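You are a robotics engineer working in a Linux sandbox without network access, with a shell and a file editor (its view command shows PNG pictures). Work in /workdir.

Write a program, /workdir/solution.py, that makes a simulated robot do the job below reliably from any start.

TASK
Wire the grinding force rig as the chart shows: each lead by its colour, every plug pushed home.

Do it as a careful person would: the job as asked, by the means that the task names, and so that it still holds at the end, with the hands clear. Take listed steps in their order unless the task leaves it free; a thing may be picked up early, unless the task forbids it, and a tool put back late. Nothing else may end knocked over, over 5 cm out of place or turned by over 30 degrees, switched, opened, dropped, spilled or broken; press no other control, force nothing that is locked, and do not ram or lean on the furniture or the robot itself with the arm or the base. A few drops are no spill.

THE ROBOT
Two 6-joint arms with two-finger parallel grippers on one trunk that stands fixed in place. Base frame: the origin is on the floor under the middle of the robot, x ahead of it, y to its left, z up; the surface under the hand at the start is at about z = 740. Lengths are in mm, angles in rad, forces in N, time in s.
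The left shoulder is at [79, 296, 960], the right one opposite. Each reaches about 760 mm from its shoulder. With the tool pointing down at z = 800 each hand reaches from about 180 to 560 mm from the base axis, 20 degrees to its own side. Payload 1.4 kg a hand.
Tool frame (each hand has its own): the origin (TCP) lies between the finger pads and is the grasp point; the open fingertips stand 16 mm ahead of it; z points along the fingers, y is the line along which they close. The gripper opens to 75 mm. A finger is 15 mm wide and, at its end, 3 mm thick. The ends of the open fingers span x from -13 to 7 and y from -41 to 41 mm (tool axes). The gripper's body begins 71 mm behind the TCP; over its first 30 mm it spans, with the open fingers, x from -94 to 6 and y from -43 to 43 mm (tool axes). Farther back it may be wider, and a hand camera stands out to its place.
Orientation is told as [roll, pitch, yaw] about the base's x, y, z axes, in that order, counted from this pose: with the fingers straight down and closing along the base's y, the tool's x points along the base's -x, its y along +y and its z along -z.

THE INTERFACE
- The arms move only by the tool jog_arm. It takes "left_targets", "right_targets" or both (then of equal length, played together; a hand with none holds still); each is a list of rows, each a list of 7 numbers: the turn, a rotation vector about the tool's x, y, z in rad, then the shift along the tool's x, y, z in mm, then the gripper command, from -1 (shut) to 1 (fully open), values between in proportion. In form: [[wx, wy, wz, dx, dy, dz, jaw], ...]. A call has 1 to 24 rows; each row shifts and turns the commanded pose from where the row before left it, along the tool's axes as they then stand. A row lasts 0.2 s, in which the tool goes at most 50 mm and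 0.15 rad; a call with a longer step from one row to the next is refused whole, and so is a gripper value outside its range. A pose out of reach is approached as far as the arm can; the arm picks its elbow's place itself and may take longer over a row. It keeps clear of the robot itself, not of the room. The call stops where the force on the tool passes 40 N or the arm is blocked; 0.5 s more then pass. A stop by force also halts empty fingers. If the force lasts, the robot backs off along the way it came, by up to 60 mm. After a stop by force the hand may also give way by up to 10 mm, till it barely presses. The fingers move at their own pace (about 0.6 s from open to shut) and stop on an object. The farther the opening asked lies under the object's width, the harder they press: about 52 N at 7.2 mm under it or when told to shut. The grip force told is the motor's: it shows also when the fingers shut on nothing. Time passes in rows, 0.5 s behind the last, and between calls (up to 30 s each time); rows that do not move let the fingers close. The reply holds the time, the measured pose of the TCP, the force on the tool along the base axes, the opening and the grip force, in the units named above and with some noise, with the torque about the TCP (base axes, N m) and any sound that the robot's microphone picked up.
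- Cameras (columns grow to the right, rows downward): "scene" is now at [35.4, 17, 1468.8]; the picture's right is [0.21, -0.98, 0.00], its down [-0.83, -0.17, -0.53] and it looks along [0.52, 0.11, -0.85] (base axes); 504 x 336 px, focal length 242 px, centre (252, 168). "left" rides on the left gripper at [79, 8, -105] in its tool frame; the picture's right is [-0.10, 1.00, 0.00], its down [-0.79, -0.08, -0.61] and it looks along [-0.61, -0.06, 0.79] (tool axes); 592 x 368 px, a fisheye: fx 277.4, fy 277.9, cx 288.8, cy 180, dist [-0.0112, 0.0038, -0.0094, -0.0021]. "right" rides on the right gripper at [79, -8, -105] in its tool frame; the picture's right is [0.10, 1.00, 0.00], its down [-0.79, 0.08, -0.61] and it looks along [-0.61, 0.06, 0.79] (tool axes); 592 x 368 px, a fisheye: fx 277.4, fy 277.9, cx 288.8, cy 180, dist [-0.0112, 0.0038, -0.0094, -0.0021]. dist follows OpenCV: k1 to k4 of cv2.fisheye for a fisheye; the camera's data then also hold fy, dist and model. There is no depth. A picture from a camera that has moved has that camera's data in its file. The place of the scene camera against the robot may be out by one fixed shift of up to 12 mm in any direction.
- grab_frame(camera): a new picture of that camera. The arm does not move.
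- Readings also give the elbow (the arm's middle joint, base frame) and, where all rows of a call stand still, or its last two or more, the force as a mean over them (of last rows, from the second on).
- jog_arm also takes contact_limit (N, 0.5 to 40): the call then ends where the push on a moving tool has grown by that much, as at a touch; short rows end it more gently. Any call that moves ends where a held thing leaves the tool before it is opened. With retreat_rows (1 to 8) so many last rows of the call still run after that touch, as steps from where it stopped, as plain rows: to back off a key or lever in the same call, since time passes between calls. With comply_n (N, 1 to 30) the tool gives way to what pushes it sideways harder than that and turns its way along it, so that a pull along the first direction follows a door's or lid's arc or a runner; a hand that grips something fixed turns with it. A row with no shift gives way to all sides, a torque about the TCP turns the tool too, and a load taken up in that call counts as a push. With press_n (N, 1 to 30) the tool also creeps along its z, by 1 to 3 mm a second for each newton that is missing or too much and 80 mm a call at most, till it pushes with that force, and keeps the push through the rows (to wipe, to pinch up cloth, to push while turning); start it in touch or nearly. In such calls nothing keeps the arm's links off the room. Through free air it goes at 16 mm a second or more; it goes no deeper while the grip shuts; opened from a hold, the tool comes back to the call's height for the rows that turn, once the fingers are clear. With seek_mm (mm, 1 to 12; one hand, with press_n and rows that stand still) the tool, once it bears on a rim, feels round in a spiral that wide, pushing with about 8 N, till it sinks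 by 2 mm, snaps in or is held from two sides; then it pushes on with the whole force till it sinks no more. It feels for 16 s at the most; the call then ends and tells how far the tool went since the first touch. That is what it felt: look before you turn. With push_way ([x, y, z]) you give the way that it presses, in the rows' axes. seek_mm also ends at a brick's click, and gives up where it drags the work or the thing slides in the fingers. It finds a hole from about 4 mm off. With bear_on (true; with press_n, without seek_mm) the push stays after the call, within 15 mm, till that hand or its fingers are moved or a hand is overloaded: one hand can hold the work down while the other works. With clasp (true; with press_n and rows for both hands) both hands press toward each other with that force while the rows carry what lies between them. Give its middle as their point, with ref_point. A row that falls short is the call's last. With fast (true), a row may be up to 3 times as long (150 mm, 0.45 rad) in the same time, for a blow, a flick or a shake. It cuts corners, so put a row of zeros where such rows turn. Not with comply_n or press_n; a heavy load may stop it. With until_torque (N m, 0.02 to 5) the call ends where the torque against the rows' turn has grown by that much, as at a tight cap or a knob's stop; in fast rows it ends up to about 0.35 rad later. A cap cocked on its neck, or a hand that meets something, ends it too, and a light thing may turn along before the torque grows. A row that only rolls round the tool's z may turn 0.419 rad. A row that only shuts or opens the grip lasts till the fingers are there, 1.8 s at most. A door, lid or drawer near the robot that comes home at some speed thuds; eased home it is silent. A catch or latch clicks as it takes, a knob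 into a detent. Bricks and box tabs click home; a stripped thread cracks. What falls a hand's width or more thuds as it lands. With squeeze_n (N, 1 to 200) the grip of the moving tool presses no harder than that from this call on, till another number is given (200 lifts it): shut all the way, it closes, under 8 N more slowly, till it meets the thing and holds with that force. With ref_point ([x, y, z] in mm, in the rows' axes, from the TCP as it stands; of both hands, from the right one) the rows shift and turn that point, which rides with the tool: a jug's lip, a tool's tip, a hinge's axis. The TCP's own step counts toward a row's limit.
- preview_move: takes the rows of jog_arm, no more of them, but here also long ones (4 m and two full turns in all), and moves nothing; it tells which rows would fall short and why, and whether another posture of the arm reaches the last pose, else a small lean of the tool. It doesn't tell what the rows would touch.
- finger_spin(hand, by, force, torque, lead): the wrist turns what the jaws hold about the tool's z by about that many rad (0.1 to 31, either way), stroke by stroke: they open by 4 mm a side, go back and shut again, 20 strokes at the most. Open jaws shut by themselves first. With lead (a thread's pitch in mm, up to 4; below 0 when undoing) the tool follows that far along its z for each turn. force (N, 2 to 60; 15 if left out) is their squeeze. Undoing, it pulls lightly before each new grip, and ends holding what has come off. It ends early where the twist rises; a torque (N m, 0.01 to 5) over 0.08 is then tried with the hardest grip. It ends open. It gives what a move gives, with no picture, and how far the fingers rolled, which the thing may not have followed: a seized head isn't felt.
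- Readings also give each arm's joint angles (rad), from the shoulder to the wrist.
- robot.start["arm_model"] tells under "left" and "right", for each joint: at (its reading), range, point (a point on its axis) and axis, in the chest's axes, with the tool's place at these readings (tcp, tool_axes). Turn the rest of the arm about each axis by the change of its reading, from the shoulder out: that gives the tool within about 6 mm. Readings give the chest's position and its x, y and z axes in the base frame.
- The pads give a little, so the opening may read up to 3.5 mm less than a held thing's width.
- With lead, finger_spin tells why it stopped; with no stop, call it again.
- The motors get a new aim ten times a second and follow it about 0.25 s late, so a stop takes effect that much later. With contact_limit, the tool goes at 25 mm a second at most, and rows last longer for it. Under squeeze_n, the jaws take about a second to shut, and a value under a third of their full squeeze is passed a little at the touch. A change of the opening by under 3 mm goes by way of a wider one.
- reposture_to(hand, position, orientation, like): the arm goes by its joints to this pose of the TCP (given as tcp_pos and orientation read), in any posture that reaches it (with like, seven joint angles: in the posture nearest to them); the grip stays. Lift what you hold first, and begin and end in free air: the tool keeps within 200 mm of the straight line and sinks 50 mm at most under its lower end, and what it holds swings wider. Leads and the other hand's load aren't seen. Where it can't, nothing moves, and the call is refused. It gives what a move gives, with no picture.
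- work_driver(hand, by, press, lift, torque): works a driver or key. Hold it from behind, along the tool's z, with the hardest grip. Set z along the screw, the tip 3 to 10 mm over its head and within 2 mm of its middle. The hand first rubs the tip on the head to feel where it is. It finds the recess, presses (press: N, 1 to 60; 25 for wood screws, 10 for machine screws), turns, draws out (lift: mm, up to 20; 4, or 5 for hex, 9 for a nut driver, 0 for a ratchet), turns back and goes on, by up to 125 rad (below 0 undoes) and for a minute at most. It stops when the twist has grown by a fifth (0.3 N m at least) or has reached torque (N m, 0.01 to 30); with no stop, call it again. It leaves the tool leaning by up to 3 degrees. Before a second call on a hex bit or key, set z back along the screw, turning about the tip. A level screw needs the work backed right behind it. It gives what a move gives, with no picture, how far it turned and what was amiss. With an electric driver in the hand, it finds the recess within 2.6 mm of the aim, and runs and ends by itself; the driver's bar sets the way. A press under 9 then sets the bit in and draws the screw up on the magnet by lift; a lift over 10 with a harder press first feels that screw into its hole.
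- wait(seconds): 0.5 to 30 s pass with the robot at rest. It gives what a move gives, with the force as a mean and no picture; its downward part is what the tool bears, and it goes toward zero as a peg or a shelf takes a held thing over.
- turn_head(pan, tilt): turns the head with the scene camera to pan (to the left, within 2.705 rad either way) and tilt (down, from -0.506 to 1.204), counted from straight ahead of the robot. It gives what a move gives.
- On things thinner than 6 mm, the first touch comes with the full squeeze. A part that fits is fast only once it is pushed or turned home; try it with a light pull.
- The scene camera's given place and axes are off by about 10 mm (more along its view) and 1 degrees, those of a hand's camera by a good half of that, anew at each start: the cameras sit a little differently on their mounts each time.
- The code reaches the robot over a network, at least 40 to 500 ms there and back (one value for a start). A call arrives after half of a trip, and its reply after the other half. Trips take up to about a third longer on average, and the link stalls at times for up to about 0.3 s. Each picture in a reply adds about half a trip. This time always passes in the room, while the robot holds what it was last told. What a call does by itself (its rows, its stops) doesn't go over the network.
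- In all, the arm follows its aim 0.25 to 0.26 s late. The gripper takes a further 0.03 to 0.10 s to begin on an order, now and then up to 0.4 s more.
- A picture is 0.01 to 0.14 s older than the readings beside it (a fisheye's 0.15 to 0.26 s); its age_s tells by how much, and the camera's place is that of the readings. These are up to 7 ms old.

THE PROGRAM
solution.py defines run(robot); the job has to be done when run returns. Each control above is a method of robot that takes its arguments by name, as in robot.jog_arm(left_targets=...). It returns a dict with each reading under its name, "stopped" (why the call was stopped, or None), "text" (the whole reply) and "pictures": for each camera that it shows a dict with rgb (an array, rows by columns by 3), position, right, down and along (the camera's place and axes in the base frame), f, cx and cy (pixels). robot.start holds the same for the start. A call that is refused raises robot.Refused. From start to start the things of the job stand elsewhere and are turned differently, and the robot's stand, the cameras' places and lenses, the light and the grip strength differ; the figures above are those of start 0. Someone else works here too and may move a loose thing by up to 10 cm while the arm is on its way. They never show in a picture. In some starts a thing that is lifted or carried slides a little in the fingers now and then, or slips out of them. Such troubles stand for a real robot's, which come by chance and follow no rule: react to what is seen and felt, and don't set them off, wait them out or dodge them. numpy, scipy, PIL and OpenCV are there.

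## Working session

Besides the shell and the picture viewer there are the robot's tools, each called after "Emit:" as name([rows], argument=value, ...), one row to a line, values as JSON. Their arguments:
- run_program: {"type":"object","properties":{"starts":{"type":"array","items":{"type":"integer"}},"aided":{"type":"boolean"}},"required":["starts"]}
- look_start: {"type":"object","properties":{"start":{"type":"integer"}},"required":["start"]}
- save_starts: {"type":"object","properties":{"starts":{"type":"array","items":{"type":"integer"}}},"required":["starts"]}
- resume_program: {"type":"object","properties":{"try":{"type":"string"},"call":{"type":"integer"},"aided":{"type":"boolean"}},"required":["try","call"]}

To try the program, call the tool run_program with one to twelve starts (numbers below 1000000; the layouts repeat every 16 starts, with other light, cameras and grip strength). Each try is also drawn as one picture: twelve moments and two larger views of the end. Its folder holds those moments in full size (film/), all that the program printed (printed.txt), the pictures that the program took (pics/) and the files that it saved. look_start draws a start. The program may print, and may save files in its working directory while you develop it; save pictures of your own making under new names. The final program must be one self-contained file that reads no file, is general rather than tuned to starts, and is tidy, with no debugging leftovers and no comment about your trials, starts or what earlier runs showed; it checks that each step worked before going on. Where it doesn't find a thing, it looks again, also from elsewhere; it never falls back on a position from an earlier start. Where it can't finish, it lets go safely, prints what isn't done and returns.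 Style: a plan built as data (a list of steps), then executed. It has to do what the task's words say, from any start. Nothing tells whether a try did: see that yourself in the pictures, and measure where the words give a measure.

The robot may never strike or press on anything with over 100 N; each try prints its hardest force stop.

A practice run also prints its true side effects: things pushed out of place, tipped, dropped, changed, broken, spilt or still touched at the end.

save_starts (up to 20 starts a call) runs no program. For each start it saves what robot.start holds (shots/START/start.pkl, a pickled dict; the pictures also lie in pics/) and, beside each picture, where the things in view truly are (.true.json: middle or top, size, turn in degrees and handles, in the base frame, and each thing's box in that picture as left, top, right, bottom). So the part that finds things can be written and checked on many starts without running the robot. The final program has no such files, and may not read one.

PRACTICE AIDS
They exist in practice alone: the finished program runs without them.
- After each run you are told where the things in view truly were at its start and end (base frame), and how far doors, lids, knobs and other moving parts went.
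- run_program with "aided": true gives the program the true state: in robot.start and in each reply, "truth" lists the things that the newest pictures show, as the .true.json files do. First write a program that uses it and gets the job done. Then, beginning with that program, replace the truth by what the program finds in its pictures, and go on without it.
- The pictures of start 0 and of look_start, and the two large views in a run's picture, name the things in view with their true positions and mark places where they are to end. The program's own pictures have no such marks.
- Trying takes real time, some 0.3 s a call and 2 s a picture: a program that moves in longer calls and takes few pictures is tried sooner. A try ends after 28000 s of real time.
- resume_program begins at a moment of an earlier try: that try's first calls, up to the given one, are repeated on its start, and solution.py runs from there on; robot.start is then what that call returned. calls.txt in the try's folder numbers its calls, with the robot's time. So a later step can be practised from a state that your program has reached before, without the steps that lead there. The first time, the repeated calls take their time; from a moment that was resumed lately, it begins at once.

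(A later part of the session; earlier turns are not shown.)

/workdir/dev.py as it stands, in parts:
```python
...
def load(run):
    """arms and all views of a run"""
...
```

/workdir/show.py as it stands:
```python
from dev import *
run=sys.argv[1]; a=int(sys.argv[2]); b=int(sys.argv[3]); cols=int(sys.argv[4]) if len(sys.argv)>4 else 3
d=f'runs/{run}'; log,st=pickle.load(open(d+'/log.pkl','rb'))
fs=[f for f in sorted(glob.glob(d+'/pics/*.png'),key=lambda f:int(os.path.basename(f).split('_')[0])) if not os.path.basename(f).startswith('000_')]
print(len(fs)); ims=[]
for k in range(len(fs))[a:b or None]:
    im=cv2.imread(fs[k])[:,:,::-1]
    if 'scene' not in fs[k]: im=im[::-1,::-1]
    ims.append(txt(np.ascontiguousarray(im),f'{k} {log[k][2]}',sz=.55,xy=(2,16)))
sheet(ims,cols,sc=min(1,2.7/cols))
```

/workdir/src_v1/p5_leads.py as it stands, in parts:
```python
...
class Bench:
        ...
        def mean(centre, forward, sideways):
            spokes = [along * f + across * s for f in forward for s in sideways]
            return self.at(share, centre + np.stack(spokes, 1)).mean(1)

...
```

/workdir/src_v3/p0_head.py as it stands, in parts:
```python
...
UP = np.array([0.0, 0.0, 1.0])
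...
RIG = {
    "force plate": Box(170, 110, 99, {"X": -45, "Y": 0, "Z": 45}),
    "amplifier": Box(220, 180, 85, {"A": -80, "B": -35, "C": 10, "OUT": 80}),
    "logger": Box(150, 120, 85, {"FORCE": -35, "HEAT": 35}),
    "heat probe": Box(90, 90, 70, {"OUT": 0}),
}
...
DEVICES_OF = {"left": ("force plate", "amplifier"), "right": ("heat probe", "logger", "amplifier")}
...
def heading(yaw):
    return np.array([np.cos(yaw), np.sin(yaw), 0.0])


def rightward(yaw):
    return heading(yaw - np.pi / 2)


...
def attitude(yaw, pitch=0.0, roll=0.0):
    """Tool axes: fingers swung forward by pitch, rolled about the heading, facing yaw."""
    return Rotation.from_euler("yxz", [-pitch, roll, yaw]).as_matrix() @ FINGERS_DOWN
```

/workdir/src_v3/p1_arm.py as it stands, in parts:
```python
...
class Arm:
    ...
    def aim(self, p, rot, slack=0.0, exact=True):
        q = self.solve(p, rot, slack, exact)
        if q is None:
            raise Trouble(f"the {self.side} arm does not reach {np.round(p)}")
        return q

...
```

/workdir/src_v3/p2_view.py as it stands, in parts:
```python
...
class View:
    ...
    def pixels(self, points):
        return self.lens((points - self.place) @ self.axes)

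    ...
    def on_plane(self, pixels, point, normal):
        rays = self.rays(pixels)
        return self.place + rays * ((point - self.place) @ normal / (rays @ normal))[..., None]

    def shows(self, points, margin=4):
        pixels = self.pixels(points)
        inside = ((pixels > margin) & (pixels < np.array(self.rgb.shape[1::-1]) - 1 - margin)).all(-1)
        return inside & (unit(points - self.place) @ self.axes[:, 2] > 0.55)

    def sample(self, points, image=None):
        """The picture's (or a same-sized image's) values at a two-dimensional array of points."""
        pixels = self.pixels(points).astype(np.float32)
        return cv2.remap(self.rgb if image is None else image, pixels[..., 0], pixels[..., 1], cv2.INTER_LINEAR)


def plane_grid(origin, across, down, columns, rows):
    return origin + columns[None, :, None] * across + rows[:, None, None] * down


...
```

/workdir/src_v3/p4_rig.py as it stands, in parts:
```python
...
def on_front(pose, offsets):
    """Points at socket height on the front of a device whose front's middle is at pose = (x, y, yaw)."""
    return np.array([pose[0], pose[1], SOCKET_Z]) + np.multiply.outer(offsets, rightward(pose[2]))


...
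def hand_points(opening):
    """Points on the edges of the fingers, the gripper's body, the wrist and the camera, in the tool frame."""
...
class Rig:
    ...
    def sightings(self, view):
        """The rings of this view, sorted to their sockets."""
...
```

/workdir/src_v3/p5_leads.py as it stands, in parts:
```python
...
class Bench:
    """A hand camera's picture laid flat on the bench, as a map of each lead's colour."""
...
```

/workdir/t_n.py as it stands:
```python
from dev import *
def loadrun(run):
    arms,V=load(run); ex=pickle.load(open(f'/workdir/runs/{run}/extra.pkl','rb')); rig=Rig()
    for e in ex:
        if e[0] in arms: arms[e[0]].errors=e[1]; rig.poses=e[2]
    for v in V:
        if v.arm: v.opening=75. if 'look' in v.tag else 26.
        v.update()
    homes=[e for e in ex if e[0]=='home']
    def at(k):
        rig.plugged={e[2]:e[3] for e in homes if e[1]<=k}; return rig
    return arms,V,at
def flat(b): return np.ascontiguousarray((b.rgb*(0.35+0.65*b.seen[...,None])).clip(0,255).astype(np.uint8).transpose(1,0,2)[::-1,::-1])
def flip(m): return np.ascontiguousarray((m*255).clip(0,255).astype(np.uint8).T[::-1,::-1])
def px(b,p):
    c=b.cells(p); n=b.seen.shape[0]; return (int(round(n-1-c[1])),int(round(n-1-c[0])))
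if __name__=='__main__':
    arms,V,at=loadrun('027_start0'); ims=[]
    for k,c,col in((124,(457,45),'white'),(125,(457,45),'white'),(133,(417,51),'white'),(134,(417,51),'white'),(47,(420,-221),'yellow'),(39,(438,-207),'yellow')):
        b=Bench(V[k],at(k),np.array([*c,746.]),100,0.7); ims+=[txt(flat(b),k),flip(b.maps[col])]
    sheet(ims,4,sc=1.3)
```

```bash
cd /workdir && cat > t_x.py <<'EOF'
from dev import *
D=pickle.load(open('/tmp/D.pkl','rb'))
import collections
T=collections.defaultdict(list)
for w,x,y,z,yaw,pitch,q,miss,ok in D:
    if 'body' in w: T[(z,pitch,yaw)].append(int(x))
P=hand_points(26)
for k in sorted(T):
    z,pitch,yaw=k; x=np.median(T[k]); pts=np.array([x,0,z])+P@attitude(yaw,pitch).T
    cam=np.array([x,0,z])+attitude(yaw,pitch)@[79,-8,-105]
    print(k,T[k],'cam',cam[[0,2]].round(),'minx below',[int(pts[pts[:,2]<h][:,0].min()) if (pts[:,2]<h).any() else None for h in(800,820,840,860,880,900)])
EOF
python3 t_x.py
```

```text
(755, 0.0, -1.8) [218, 218] cam [228. 860.] minx below [162, 153, 151, 151, 151, 151]
(755, 0.0, -0.9) [194, 194, 194, 194, 194] cam [139. 860.] minx below [156, 154, 154, 115, 115, 115]
(755, 0.0, -0.3) [194, 206, 182, 182, 182] cam [104. 860.] minx below [163, 162, 162, 83, 83, 83]
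(755, 0.0, 0) [194, 194, 194] cam [115. 860.] minx below [188, 188, 188, 98, 98, 98]
(755, 0.0, 0.3) [182, 182, 194, 194, 182, 182] cam [109. 860.] minx below [163, 162, 162, 83, 83, 83]
(755, 0.0, 0.9) [194, 194, 194, 194, 194, 194] cam [151. 860.] minx below [156, 154, 154, 115, 115, 115]
(755, 0.0, 1.8) [218, 218, 218, 218, 218] cam [244. 860.] minx below [162, 153, 151, 151, 151, 151]
(755, 0.35, -1.8) [194, 218, 218] cam [235. 827.] minx below [176, 166, 161, 158, 158, 158]
(755, 0.35, -0.9) [266, 266, 266, 266, 266, 266] cam [191. 827.] minx below [216, 171, 164, 164, 164, 164]
(755, 0.35, -0.3) [302, 302, 302, 302, 302, 302, 290] cam [194. 827.] minx below [267, 179, 167, 167, 167, 167]
(755, 0.35, 0) [194, 302, 302, 302, 302, 302, 302] cam [192. 827.] minx below [279, 180, 168, 168, 168, 168]
(755, 0.35, 0.3) [194, 290, 290, 290, 290, 290, 290] cam [187. 827.] minx below [255, 167, 155, 155, 155, 155]
(755, 0.35, 0.9) [194, 218, 242, 242, 242, 242, 242] cam [180. 827.] minx below [192, 147, 140, 140, 140, 140]
(755, 0.35, 1.8) [218, 218, 218, 218, 218] cam [251. 827.] minx below [176, 166, 161, 158, 158, 158]
(755, 0.65, -1.8) [194, 206] cam [221. 791.] minx below [161, 155, 150, 148, 148, 148]
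(755, 0.65, -0.9) [278, 278, 278, 278, 278] cam [193. 791.] minx below [164, 164, 164, 164, 164, 164]
(755, 0.65, -0.3) [314, 314, 314, 314, 314, 314, 314] cam [191. 791.] minx below [161, 161, 161, 161, 161, 161]
(755, 0.65, 0) [218, 314, 314, 314, 314, 314, 314] cam [188. 791.] minx below [161, 161, 161, 161, 161, 161]
(755, 0.65, 0.3) [218, 302, 302, 302, 314, 314, 314] cam [184. 791.] minx below [149, 149, 149, 149, 149, 149]
(755, 0.65, 0.9) [218, 254, 254, 254, 254, 254] cam [182. 791.] minx below [140, 140, 140, 140, 140, 140]
(755, 0.65, 1.8) [206, 206, 206, 206] cam [243. 791.] minx below [167, 161, 156, 154, 154, 154]
(790, 0.0, -1.8) [218, 218] cam [228. 895.] minx below [190, 173, 158, 153, 151, 151]
(790, 0.0, -0.9) [194, 194, 194, 194, 194] cam [139. 895.] minx below [174, 163, 155, 154, 154, 115]
(790, 0.0, -0.3) [182, 194, 182, 182, 182] cam [104. 895.] minx below [170, 166, 163, 162, 162, 83]
(790, 0.0, 0) [206] cam [127. 895.] minx below [200, 200, 200, 200, 200, 110]
(790, 0.0, 0.3) [182, 182, 194, 182, 182, 182] cam [109. 895.] minx below [170, 166, 163, 162, 162, 83]
(790, 0.0, 0.9) [194, 194, 194, 194, 194, 194] cam [151. 895.] minx below [174, 163, 155, 154, 154, 115]
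(790, 0.0, 1.8) [218, 218, 218, 218, 218] cam [244. 895.] minx below [190, 173, 158, 153, 151, 151]
(790, 0.35, -1.8) [194, 206, 206] cam [223. 862.] minx below [183, 173, 161, 154, 147, 146]
(790, 0.35, -0.9) [194, 206, 206, 206, 206] cam [131. 862.] minx below [185, 170, 156, 111, 104, 104]
(790, 0.35, -0.3) [278, 266, 266, 206, 206, 206] cam [128. 862.] minx below [223, 211, 201, 113, 101, 101]
(790, 0.35, 0) [194, 278, 278, 230, 194, 194, 194] cam [ 84. 862.] minx below [186, 179, 171, 72, 60, 60]
(790, 0.35, 0.3) [194, 278, 278, 254, 194, 194, 194] cam [ 91. 862.] minx below [181, 169, 159, 71, 59, 59]
(790, 0.35, 0.9) [194, 206, 206, 206, 206, 206, 206] cam [144. 862.] minx below [185, 170, 156, 111, 104, 104]
(790, 0.35, 1.8) [206, 206, 206, 206, 206] cam [239. 862.] minx below [183, 173, 161, 154, 147, 146]
(790, 0.65, -1.8) [194, 194] cam [215. 826.] minx below [172, 162, 154, 147, 144, 142]
(790, 0.65, -0.9) [278, 278, 278, 278, 278] cam [193. 826.] minx below [250, 177, 164, 164, 164, 164]
(790, 0.65, -0.3) [314, 314, 314, 314, 314, 314, 314] cam [191. 826.] minx below [294, 181, 161, 161, 161, 161]
(790, 0.65, 0) [218, 314, 314, 314, 314, 314, 314] cam [188. 826.] minx below [301, 183, 161, 161, 161, 161]
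(790, 0.65, 0.3) [218, 314, 314, 302, 314, 302, 314] cam [196. 826.] minx below [294, 181, 161, 161, 161, 161]
(790, 0.65, 0.9) [218, 254, 254, 254, 254, 254] cam [182. 826.] minx below [226, 153, 140, 140, 140, 140]
(790, 0.65, 1.8) [194, 194, 194, 194] cam [231. 826.] minx below [172, 162, 154, 147, 144, 142]
(850, 0.0, -1.8) [182, 182] cam [192. 955.] minx below [None, None, 165, 154, 137, 122]
(850, 0.0, -0.9) [194, 182, 182, 182, 182] cam [127. 955.] minx below [None, None, 166, 162, 151, 143]
(850, 0.0, -0.3) [218, 218] cam [140. 955.] minx below [None, None, 208, 206, 202, 199]
(850, 0.0, 0) [218] cam [139. 955.] minx below [None, None, 212, 212, 212, 212]
(850, 0.0, 0.3) [206, 182] cam [121. 955.] minx below [None, None, 184, 182, 178, 175]
(850, 0.0, 0.9) [182, 182, 182, 182] cam [139. 955.] minx below [None, None, 166, 162, 151, 143]
(850, 0.0, 1.8) [182, 182, 182, 182, 182] cam [208. 955.] minx below [None, None, 165, 154, 137, 122]
(850, 0.65, -1.8) [182, 182] cam [203. 886.] minx below [None, None, 163, 160, 150, 142]
(850, 0.65, -0.9) [206, 206, 182] cam [121. 886.] minx below [None, None, 193, 178, 105, 92]
(850, 0.65, -0.3) [242, 242, 182, 182, 182] cam [ 59. 886.] minx below [None, None, 177, 162, 49, 29]
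(850, 0.65, 0) [182, 242, 254, 242] cam [116. 886.] minx below [None, None, 242, 229, 111, 89]
(850, 0.65, 0.3) [182, 242, 242, 182, 182] cam [ 64. 886.] minx below [None, None, 177, 162, 49, 29]
(850, 0.65, 0.9) [182, 182, 194, 182, 182, 182] cam [110. 886.] minx below [None, None, 169, 154, 81, 68]
(850, 0.65, 1.8) [182, 182, 182, 182] cam [219. 886.] minx below [None, None, 163, 160, 150, 142]
```

```bash
cd /workdir && cat > t_face.py <<'EOF'
from t_n import *
def fingers(view):
    b=Bench.__new__(Bench); b.view=view; return b.fingers()
def face(rig,device,S,k=0):
    box=RIG[device]; offset=S[0].offsets[k]; ring=on_front(rig.poses[device],offset)
    across=np.arange(4-box.width/2,box.width/2-4)-offset; up=np.arange(-36,box.height-44 if device!='force plate' else 26)
    G=[]
    for s in S:
        g=np.log(s.view.rgb.mean(-1)+15); m=cv2.dilate(fingers(s.view),np.ones((9,9)))
        G.append((g,m))
    yaws=np.linspace(-.9,.9,73); sc=[]
    for yaw in yaws:
        P=[]
        for s,(g,m) in zip(S,G):
            pts=plane_grid(s.view.on_plane(s.pixels[k],ring,heading(yaw)),rightward(yaw),UP,across,up)
            p=s.view.sample(pts,g); p=cv2.GaussianBlur(p,(0,0),1)-cv2.GaussianBlur(p,(0,0),3)
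            p=np.clip(p,-.15,.15)*(s.view.shows(pts)&(s.view.sample(pts,m)<.5)); P.append(p/np.linalg.norm(p))
        sc.append(np.mean([(a*b).sum() for i,a in enumerate(P) for b in P[:i]]))
    return yaws[np.argmax(sc)],max(sc)
TR={16:-.28,18:.19,22:.02,23:-.30}
for run in sorted(glob.glob('runs/028_*'))[:12]:
    arms,V,at=loadrun(run[5:]); rig=at(0); o=[]
    ex=pickle.load(open(run+'/extra.pkl','rb')); aim={e[2][0]:e[5] for e in ex[::-1] if e[0]=='aim'}
    for side in('left','right'):
        vs=[v for v in V if v.cam==side and v.tag=='look_at/survey']
        SS=[s for v in vs for s in rig.sightings(v)]
        for d in DEVICES_OF[side]:
            S=[s for s in SS if s.device==d and len(s.offsets)==len(RIG[d].sockets)]
            if len(S)<2: o.append(d[:4]+' -'); continue
            S=sorted(S,key=lambda s:np.linalg.norm(s.view.place-on_front(rig.poses[d],0.)))[:3]
            y,sc=face(rig,d,S,-1); ref=aim.get(d,np.nan) if d=='heat probe' else rig.poses[d][2]
            o.append(f'{d[:4]} n{len(S)} {y-ref:+.2f} ({sc:.2f})')
    print(run[-7:],' | '.join(o))
EOF
python3 t_face.py
```

```text
start16 forc n3 -0.01 (0.88) | ampl n3 -0.04 (0.78) | heat n3 +0.05 (0.76) | logg n3 -0.01 (0.69) | ampl n3 +0.01 (0.80)
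start17 forc n3 +0.00 (0.85) | ampl n3 -0.01 (0.79) | heat n3 +0.05 (0.89) | logg n3 +0.00 (0.86) | ampl -
start18 forc n3 -0.01 (0.85) | ampl n3 -0.02 (0.88) | heat n3 +nan (0.82) | logg n3 -0.01 (0.81) | ampl n3 +0.01 (0.75)
start19 forc n3 +0.00 (0.88) | ampl n3 -0.02 (0.76) | heat n3 +0.05 (0.86) | logg n3 -0.00 (0.86) | ampl n3 +0.00 (0.81)
start21 forc n3 +0.75 (0.85) | ampl n2 -0.00 (0.80) | heat n3 +0.05 (0.83) | logg n3 -0.01 (0.82) | ampl n3 -0.00 (0.87)
start22 forc n3 -0.00 (0.91) | ampl n3 -0.01 (0.61) | heat n3 +0.03 (0.75) | logg n3 +0.00 (0.73) | ampl n3 +0.01 (0.71)
start23 forc n3 +0.00 (0.89) | ampl n3 +0.63 (0.78) | heat n3 +0.05 (0.83) | logg n3 +0.00 (0.78) | ampl n3 +0.01 (0.78)
start24 forc n3 +0.01 (0.83) | ampl n3 +0.00 (0.73) | heat n3 +0.03 (0.78) | logg n3 -0.02 (0.83) | ampl n3 +0.00 (0.79)
start25 forc n3 +0.01 (0.83) | ampl n2 -0.01 (0.82) | heat n3 +0.05 (0.83) | logg n3 -0.00 (0.78) | ampl n2 -0.01 (0.80)
start26 forc n3 -0.01 (0.86) | ampl n3 +0.64 (0.75) | heat n3 +0.00 (0.88) | logg n3 -0.01 (0.88) | ampl n3 +0.67 (0.39)
start27 forc n3 +0.01 (0.90) | ampl n2 +0.00 (0.88) | heat n3 +0.05 (0.92) | logg n3 -0.00 (0.84) | ampl n3 +0.58 (0.29)
start28 forc n3 +0.01 (0.83) | ampl n3 +0.00 (0.69) | heat n3 +0.00 (0.92) | logg n3 -0.00 (0.89) | ampl n3 +0.00 (0.89)/workdir/t_face.py:17: RuntimeWarning: invalid value encountered in divide
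  p=np.clip(p,-.15,.15)*(s.view.shows(pts)&(s.view.sample(pts,m)<.5)); P.append(p/np.linalg.norm(p))
```

```bash
cd /workdir && sed -n 5,27p runs/028_start23/trace.txt | cut -c1-150; python3 show.py 028_start23 25 40 4
```

```text
white ('logger', 'FORCE') [ 499.94 -447.48  746.  ] -83 0.80061454 call 54 pic 25
   clutter [np.int64(0), np.int64(0), np.int64(0)] 1200.0 False
   near -0.9 0.7 1.5 0.601238
   down [ 0.63 -0.06 -0.09] -2.5 [-4.4, 1.3, 3.4] [ 2.69 -0.08 -3.53]
   down [ 3.32 -1.49 -0.18] -2.5 [0.0, 0.1, 5.1] [-5.11  2.47 -8.65]
   hold -0.5 -0.25 1.49
   hold 0.25 -0.25 1.57
   ring score 0.58
   ring [ 0.    0.03 -0.1 ] [ 1.1  -0.65  0.  ]
   hold -0.25 -0.25 0.99
   ring score 0.56
   ring [-0.   -0.05 -0.85] [-0.49 -1.83  0.  ]
   before [-3.91  0.17  0.76] 12.3
   in [-1.73  0.02 -3.44] 12.3
   push 6 [4.5  0.58 3.66] 12.3
      ! 87 heard: snap
   push 8.5 [9.98 1.11 3.32] 12.3
   rest [ 6.88 -1.49  1.42] 12.2
   seated white 0.76 -0.37
white ('amplifier', 'OUT') [247.   -90.13 746.  ] -85 0.0 call 107 pic 38
   clutter [np.int64(0), np.int64(0), np.int64(0)] 1200.0 False
connect white: there is no way to lay the white plug free
white ('amplifier', 'OUT') [246.81 -93.79 746.  ] -86 0.0 call 159 pic 64
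207
```

View /workdir/v/a.png

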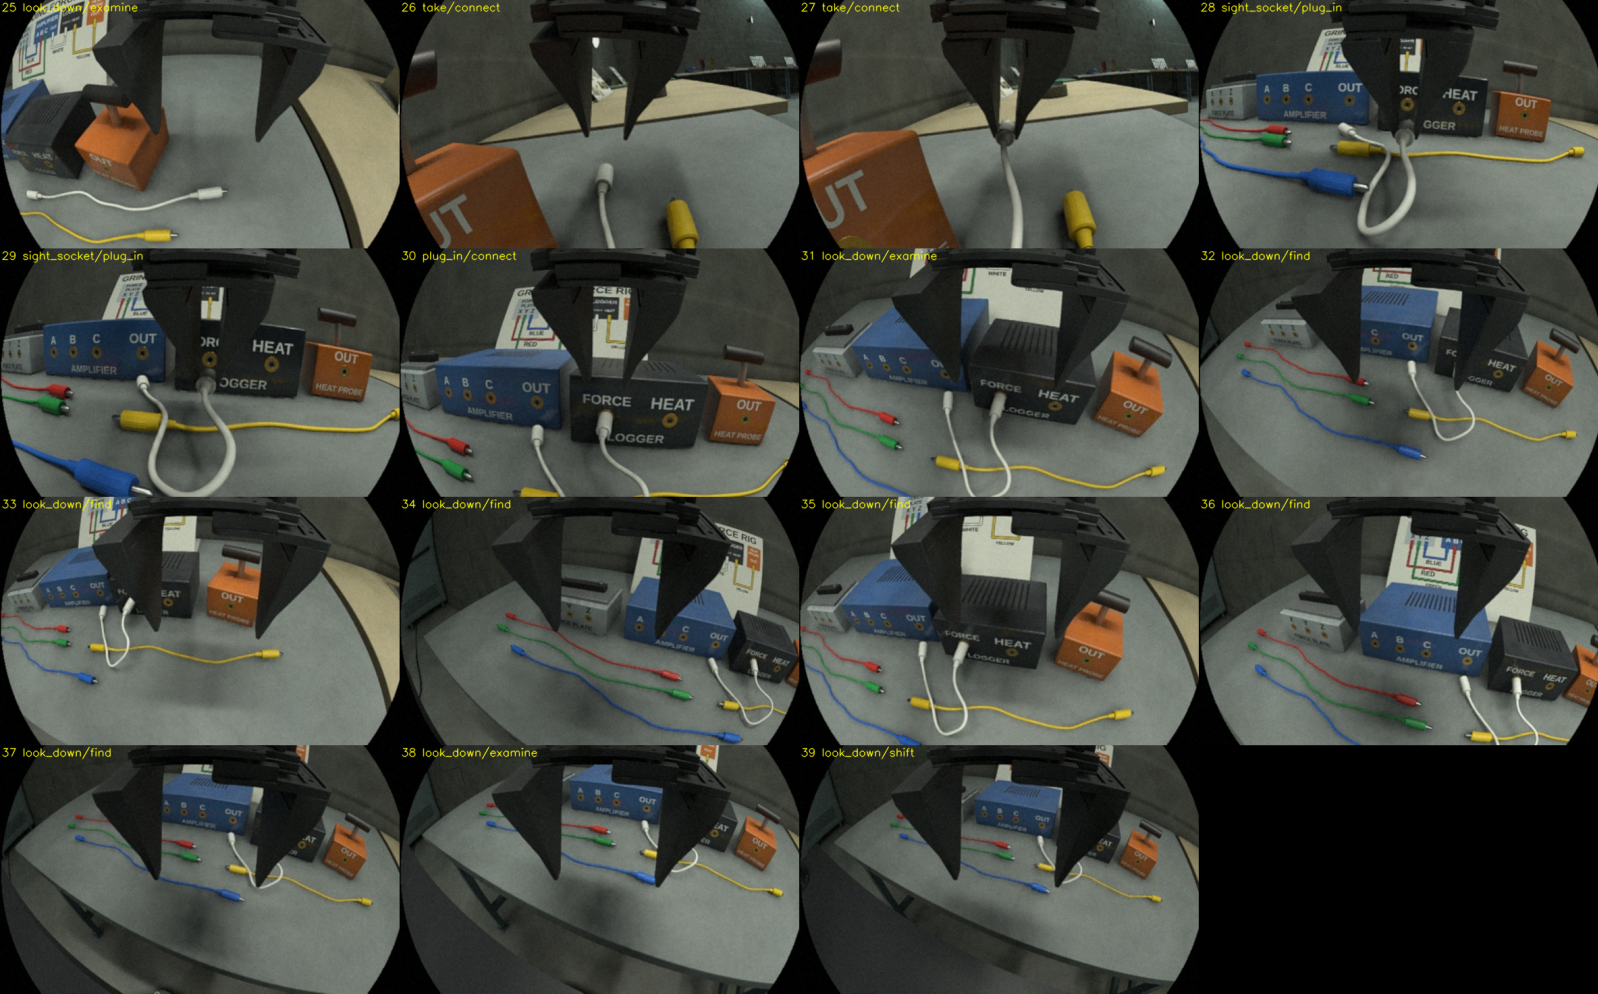

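```bash
cd /workdir && ls && wc -l src/*.py && cat src/p0_head.py src/p1_arm.py
```

```text
dev.py
ed.py
mk.sh
mont.py
old
pics
runs
shots
show.py
show2.py
solution.py
src
src_v1
src_v2
src_v3
start0
t_c.py
t_f.py
t_face.py
t_h.py
t_h2.py
t_id.py
t_id2.py
t_ins.py
t_l.py
t_m.py
t_n.py
t_o.py
t_p.py
t_q.py
t_r.py
t_s.py
t_sh.py
t_x.py
v
   12 src/e_collect.py
   14 src/e_id.py
   16 src/e_log.py
   12 src/e_prev.py
    9 src/e_try.py
   84 src/p0_head.py
  204 src/p1_arm.py
   94 src/p2_view.py
  113 src/p3_rings.py
  167 src/p4_rig.py
  246 src/p5_leads.py
  624 src/p6_job.py
 1595 total
"""Wire the grinding force rig as its chart shows.

Lengths are in mm, angles in rad, forces in N, all in the robot's base frame.
"""
from collections import namedtuple
from contextlib import suppress
from itertools import product

import cv2
import numpy as np
from scipy.optimize import least_squares, minimize
from scipy.spatial.transform import Rotation

UP = np.array([0.0, 0.0, 1.0])
TABLE = 740.0

# The chart: each lead's two sockets, the left one first.
CHART = {
    "red": (("force plate", "X"), ("amplifier", "B")),
    "green": (("force plate", "Y"), ("amplifier", "C")),
    "blue": (("force plate", "Z"), ("amplifier", "A")),
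    "white": (("amplifier", "OUT"), ("logger", "FORCE")),
    "yellow": (("logger", "HEAT"), ("heat probe", "OUT")),
}

# The rig from left to right: box size, and each socket's place to the right of the front's middle.
Box = namedtuple("Box", "width depth height sockets")
RIG = {
    "force plate": Box(170, 110, 99, {"X": -45, "Y": 0, "Z": 45}),
    "amplifier": Box(220, 180, 85, {"A": -80, "B": -35, "C": 10, "OUT": 80}),
    "logger": Box(150, 120, 85, {"FORCE": -35, "HEAT": 35}),
    "heat probe": Box(90, 90, 70, {"OUT": 0}),
}
SOCKET_Z = TABLE + 40
DEVICES_OF = {"left": ("force plate", "amplifier"), "right": ("heat probe", "logger", "amplifier")}


class Trouble(Exception):
    """A step did not work."""


# ---------------------------------------------------------------- geometry

def unit(v):
    return v / (np.linalg.norm(v, axis=-1, keepdims=True) + 1e-12)


def wrap(angle):
    return (angle + np.pi) % (2 * np.pi) - np.pi


def heading(yaw):
    return np.array([np.cos(yaw), np.sin(yaw), 0.0])


def rightward(yaw):
    return heading(yaw - np.pi / 2)


def bearing(v):
    return np.arctan2(v[..., 1], v[..., 0])


def apart(a, b):
    """Distance seen from above."""
    return np.linalg.norm(a[..., :2] - b[..., :2], axis=-1)


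def turn(rotvec):
    return Rotation.from_rotvec(rotvec).as_matrix()


def turn_between(a, b):
    """Rotation vector, in the base frame, that takes orientation a to b."""
    return Rotation.from_matrix(b @ a.T).as_rotvec()


FINGERS_DOWN = np.diag([-1.0, 1.0, -1.0])


def attitude(yaw, pitch=0.0, roll=0.0):
    """Tool axes: fingers swung forward by pitch, rolled about the heading, facing yaw."""
    return Rotation.from_euler("yxz", [-pitch, roll, yaw]).as_matrix() @ FINGERS_DOWN


# ---------------------------------------------------------------- arms

# Sections of a finger along the tool's z: (z, x of its front edge, thickness); its rear edge is at x = 5.5.
FINGER = ((16, -4.5, 2.5), (-4, -32, 5.9), (-45, -62, 32))
JOINTS = [0, 1, 3, 4, 5, 6]
STIFFNESS = np.array([80.0, 80.0, 80.0, 10.0, 10.0, 10.0])  # N m / rad
# What the readings leave out, with usual values and their spread: each joint's offset, sag (rad / N m)
# and backlash; the camera's shift and turn on its mount; the arm's height.
OFFSET, SAG, BACKLASH = slice(0, 6), slice(6, 12), slice(12, 18)
MOUNT_SHIFT, MOUNT_TURN, HEIGHT = slice(18, 21), slice(21, 24), 24
ERROR_USUAL = np.r_[np.zeros(6), 0.05 / STIFFNESS, np.array([1.5, 0.4, 0.4, 1.2, 1.2, 1.3]) / 1000, np.zeros(6), 4.8]
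ERROR_SPREAD = np.r_[np.repeat([0.01, 0.05], 3), 0.015 / STIFFNESS, np.full(6, 0.0006), np.repeat([6, 0.012], 3), 1.5]


class Chain:
    """Kinematics of one arm; forward() also takes stacks of joint vectors."""

    def __init__(self, start, side):
        model, chest = start["arm_model"][side], np.array(start["chest position"])
        self.home = np.array(model["at"])[JOINTS]
        self.limits = np.array(model["range"])[JOINTS]
        self.points = np.array(model["point"])[JOINTS] + chest
        self.axes = unit(np.array(model["axis"])[JOINTS])
        self.cross = np.array([np.cross(np.eye(3), axis) for axis in self.axes])
        self.tcp = np.array(model["tcp"]) + chest
        self.tool = Rotation.from_matrix(np.array(model["tool_axes"]).T).as_matrix()

    def forward(self, q):
        """TCP, tool axes, and each joint's axis and point."""
        angle = (q - self.home)[..., None, None]
        turns = np.eye(3) + np.sin(angle) * self.cross + (1 - np.cos(angle)) * (self.cross @ self.cross)
        rot = np.broadcast_to(np.eye(3), turns.shape[:-3] + (3, 3))
        shift, axes, points = 0.0, [], []
        for j in range(6):
            axes.append(rot @ self.axes[j])
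            points.append(rot @ self.points[j] + shift)
            rot = rot @ turns[..., j, :, :]
            shift = points[-1] - rot @ self.points[j]
        return rot @ self.tcp + shift, rot @ self.tool, np.stack(axes, -2), np.stack(points, -2)

    def weight_torque(self, q):
        """Rough torque (N m) of the links' weight on each joint."""
        tcp, rot, axes, points = self.forward(q)
        masses = [(1, 1.0, points[..., 2, :]), (2, 1.0, points[..., 3, :]),
                  (5, 1.0, tcp + rot @ np.array([-40.0, 0.0, -120.0]))]
        torque = 0.0
        for last_joint, kg, centre in masses:
            moment = np.cross(centre[..., None, :] - points, -0.00981 * kg * UP)
            torque = torque + (moment * axes).sum(-1) * (np.arange(6) <= last_joint)
        return torque

    def inverse(self, p, rot, q):
        """Joints near q for this pose, and how far (mm) they miss it."""
        weight = np.repeat([1.0, 200.0], 3)
        for _ in range(40):
            at, now, axes, points = self.forward(q)
            error = np.r_[p - at, turn_between(now, rot)] * weight
            if np.linalg.norm(error) < 0.005:
                break
            jac = np.hstack([np.cross(axes, at - points), axes]).T * weight[:, None]
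            step = np.linalg.solve(jac.T @ jac + 10 * np.eye(6), jac.T @ error)
            q = np.clip(q + step * min(1.0, 0.4 / (abs(step).max() + 1e-9)), *self.limits.T)
        return q, np.linalg.norm(error)


class Arm:
    """One arm, moved in true coordinates by way of its calibrated errors."""

    def __init__(self, robot, side):
        self.robot, self.side = robot, side
        self.chain = Chain(robot.start, side)
        self.sign = 1 if side == "left" else -1
        # Joint offsets turn the hand, but hardly shift it in the middle of its workspace.
        self.middle = np.array([420.0, self.sign * 280, 820])
        self.middle_q = self.chain.inverse(self.middle, FINGERS_DOWN, self.chain.home)[0]
        self.errors = ERROR_USUAL.copy()
        self.opening = 75.0
        self.snapped = False
        self.q, self.slack = self.chain.home, np.zeros(6)
        self.take_reply(robot.start)
        self.command = self.reading
        picture = robot.start["pictures"][side]
        p, rot = self.reading
        self.mount = rot.T @ (picture["position"] - p), rot.T @ camera_axes(picture)

    def take_reply(self, reply):
        self.reply = reply
        rot = Rotation.from_euler("xyz", reply[self.side + "_orientation"]).as_matrix() @ FINGERS_DOWN
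        self.reading = np.array(reply[self.side + "_tcp_pos"]), rot
        self.pass_through(self.chain.inverse(*self.reading, np.array(reply[self.side + "_joint angles"])[JOINTS])[0])
        self.width = reply[self.side + "_width"]

    def pass_through(self, q):
        """Note that the motors have turned to q, and which way their backlash is taken up (-1 to 1)."""
        self.slack = np.clip(self.slack + (q - self.q) / 0.0015, -1, 1)
        self.q = q

    def bend(self, q, slack, errors):
        return errors[OFFSET] + errors[SAG] * self.chain.weight_torque(q) - errors[BACKLASH] * slack

    def shift(self, errors):
        return self.middle - self.chain.forward(self.middle_q + errors[OFFSET])[0] + errors[HEIGHT] * UP

    def tool_pose(self, q, slack, errors):
        p, rot = self.chain.forward(q + self.bend(q, slack, errors))[:2]
        return p + self.shift(errors), rot

    def camera_mount(self, errors):
        return self.mount[0] + errors[MOUNT_SHIFT], self.mount[1] @ turn(errors[MOUNT_TURN])

    def camera_pose(self, q, slack, errors):
        p, rot = self.tool_pose(q, slack, errors)
        place, axes = self.camera_mount(errors)
        return p + rot @ place, rot @ axes

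    @property
    def pose(self):
        return self.tool_pose(self.q, self.slack, self.errors)

    def where(self, point):
        p, rot = self.pose
        return p + rot @ point

    def solve(self, p, rot, slack=0.0, exact=True):
        """Joint readings at which the tool truly has this pose (or nearly, if not exact); None if out of reach."""
        bent, miss = self.chain.inverse(p - self.shift(self.errors), rot, self.chain.home)
        q = bent
        for _ in range(3):
            q = bent - self.bend(q, slack, self.errors)
        within = np.clip(q, *(self.chain.limits + [0.06, -0.06]).T)
        return within if miss + 100 * abs(q - within).max() < (0.5 if exact else 15) else None

    def aim(self, p, rot, slack=0.0, exact=True):
        q = self.solve(p, rot, slack, exact)
        if q is None:
            raise Trouble(f"the {self.side} arm does not reach {np.round(p)}")
        return q

    def lead_for(self, q, force, point):
        """How far the soft joints' aim has to lead for a force at a point of the tool."""
        p, rot, axes, points = self.chain.forward(q)
        return np.cross(axes, p + rot @ point - points) @ force / 1000 / STIFFNESS

    def play(self, poses, step=48.0):
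        """Go straight through poses of the motors' own frame; return why the call stopped, if it did."""
        rows, (p0, rot0) = [], self.command
        jaw = float(np.clip(self.opening / 37.5 - 1, -1, 1))
        for p, rot in poses:
            spin = turn_between(rot0, rot)
            count = int(max(np.linalg.norm(p - p0) / step, np.linalg.norm(spin) / 0.14)) + 1
            for k in range(count):
                axes = turn(spin * k / count) @ rot0
                rows.append([*map(float, spin @ axes / count), *map(float, (p - p0) @ axes / count), jaw])
            p0, rot0 = p, rot
        for first in range(0, len(rows), 24):
            self.take_reply(self.robot.jog_arm(**{self.side + "_targets": rows[first:first + 24]}))
            self.snapped |= "snap" in self.reply["text"]
            for l in self.reply["text"].split("\n"): #D
                if "heard" in l or "stopped" in l: print("      !", self.robot.n, l) #D
            if self.reply["stopped"]:
                self.command = self.reading
                return self.reply["stopped"]
        self.command = p0, rot0
        return None

    def trace(self, targets, step=48.0):
        """Aim the motors at one joint target after the other."""
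        return self.play([self.chain.forward(q)[:2] for q in targets], step)

    def go(self, *poses, rest=1, step=35.0):
        targets = [self.aim(*pose, exact=False) for pose in poses]
        for q in targets[:-1]:
            self.pass_through(q)
        if self.trace(targets + targets[-1:] * rest, step):
            raise Trouble(f"the {self.side} arm was stopped: {self.reply['stopped']}")

    def creep(self, point, goal, way, gaps):
        """Bring a point of the tool toward a goal in short straight steps, each mending the last one's error.

        Returns how far the point is then short of its last aim, and how far aside of it.
        """
        for last, gap in zip([np.inf, *gaps], gaps):
            error = goal - gap * way - self.where(point)
            ahead = error @ way
            step = min(ahead, last - gap + 1) * way + 0.85 * (error - ahead * way)
            if self.play([(self.command[0] + step * min(1.0, 25 / np.linalg.norm(step)), self.command[1])]):
                raise Trouble(f"the {self.side} arm was stopped: {self.reply['stopped']}")
        error = goal - gaps[-1] * way - self.where(point)
        return error @ way, np.linalg.norm(np.cross(error, way))

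    def set_opening(self, opening):
        """Open or shut the fingers; a stop by force halts them, so they are told again."""
        self.opening = opening
        for _ in range(3):
            if not self.play([self.command] * 2):
                break

    def look(self):
        picture = self.robot.grab_frame(camera=self.side)["pictures"][self.side]
        rot = camera_axes(picture) @ self.mount[1].T
        q = self.chain.inverse(picture["position"] - rot @ self.mount[0], rot, self.q)[0]
        return View(picture, self, q, self.slack)
```

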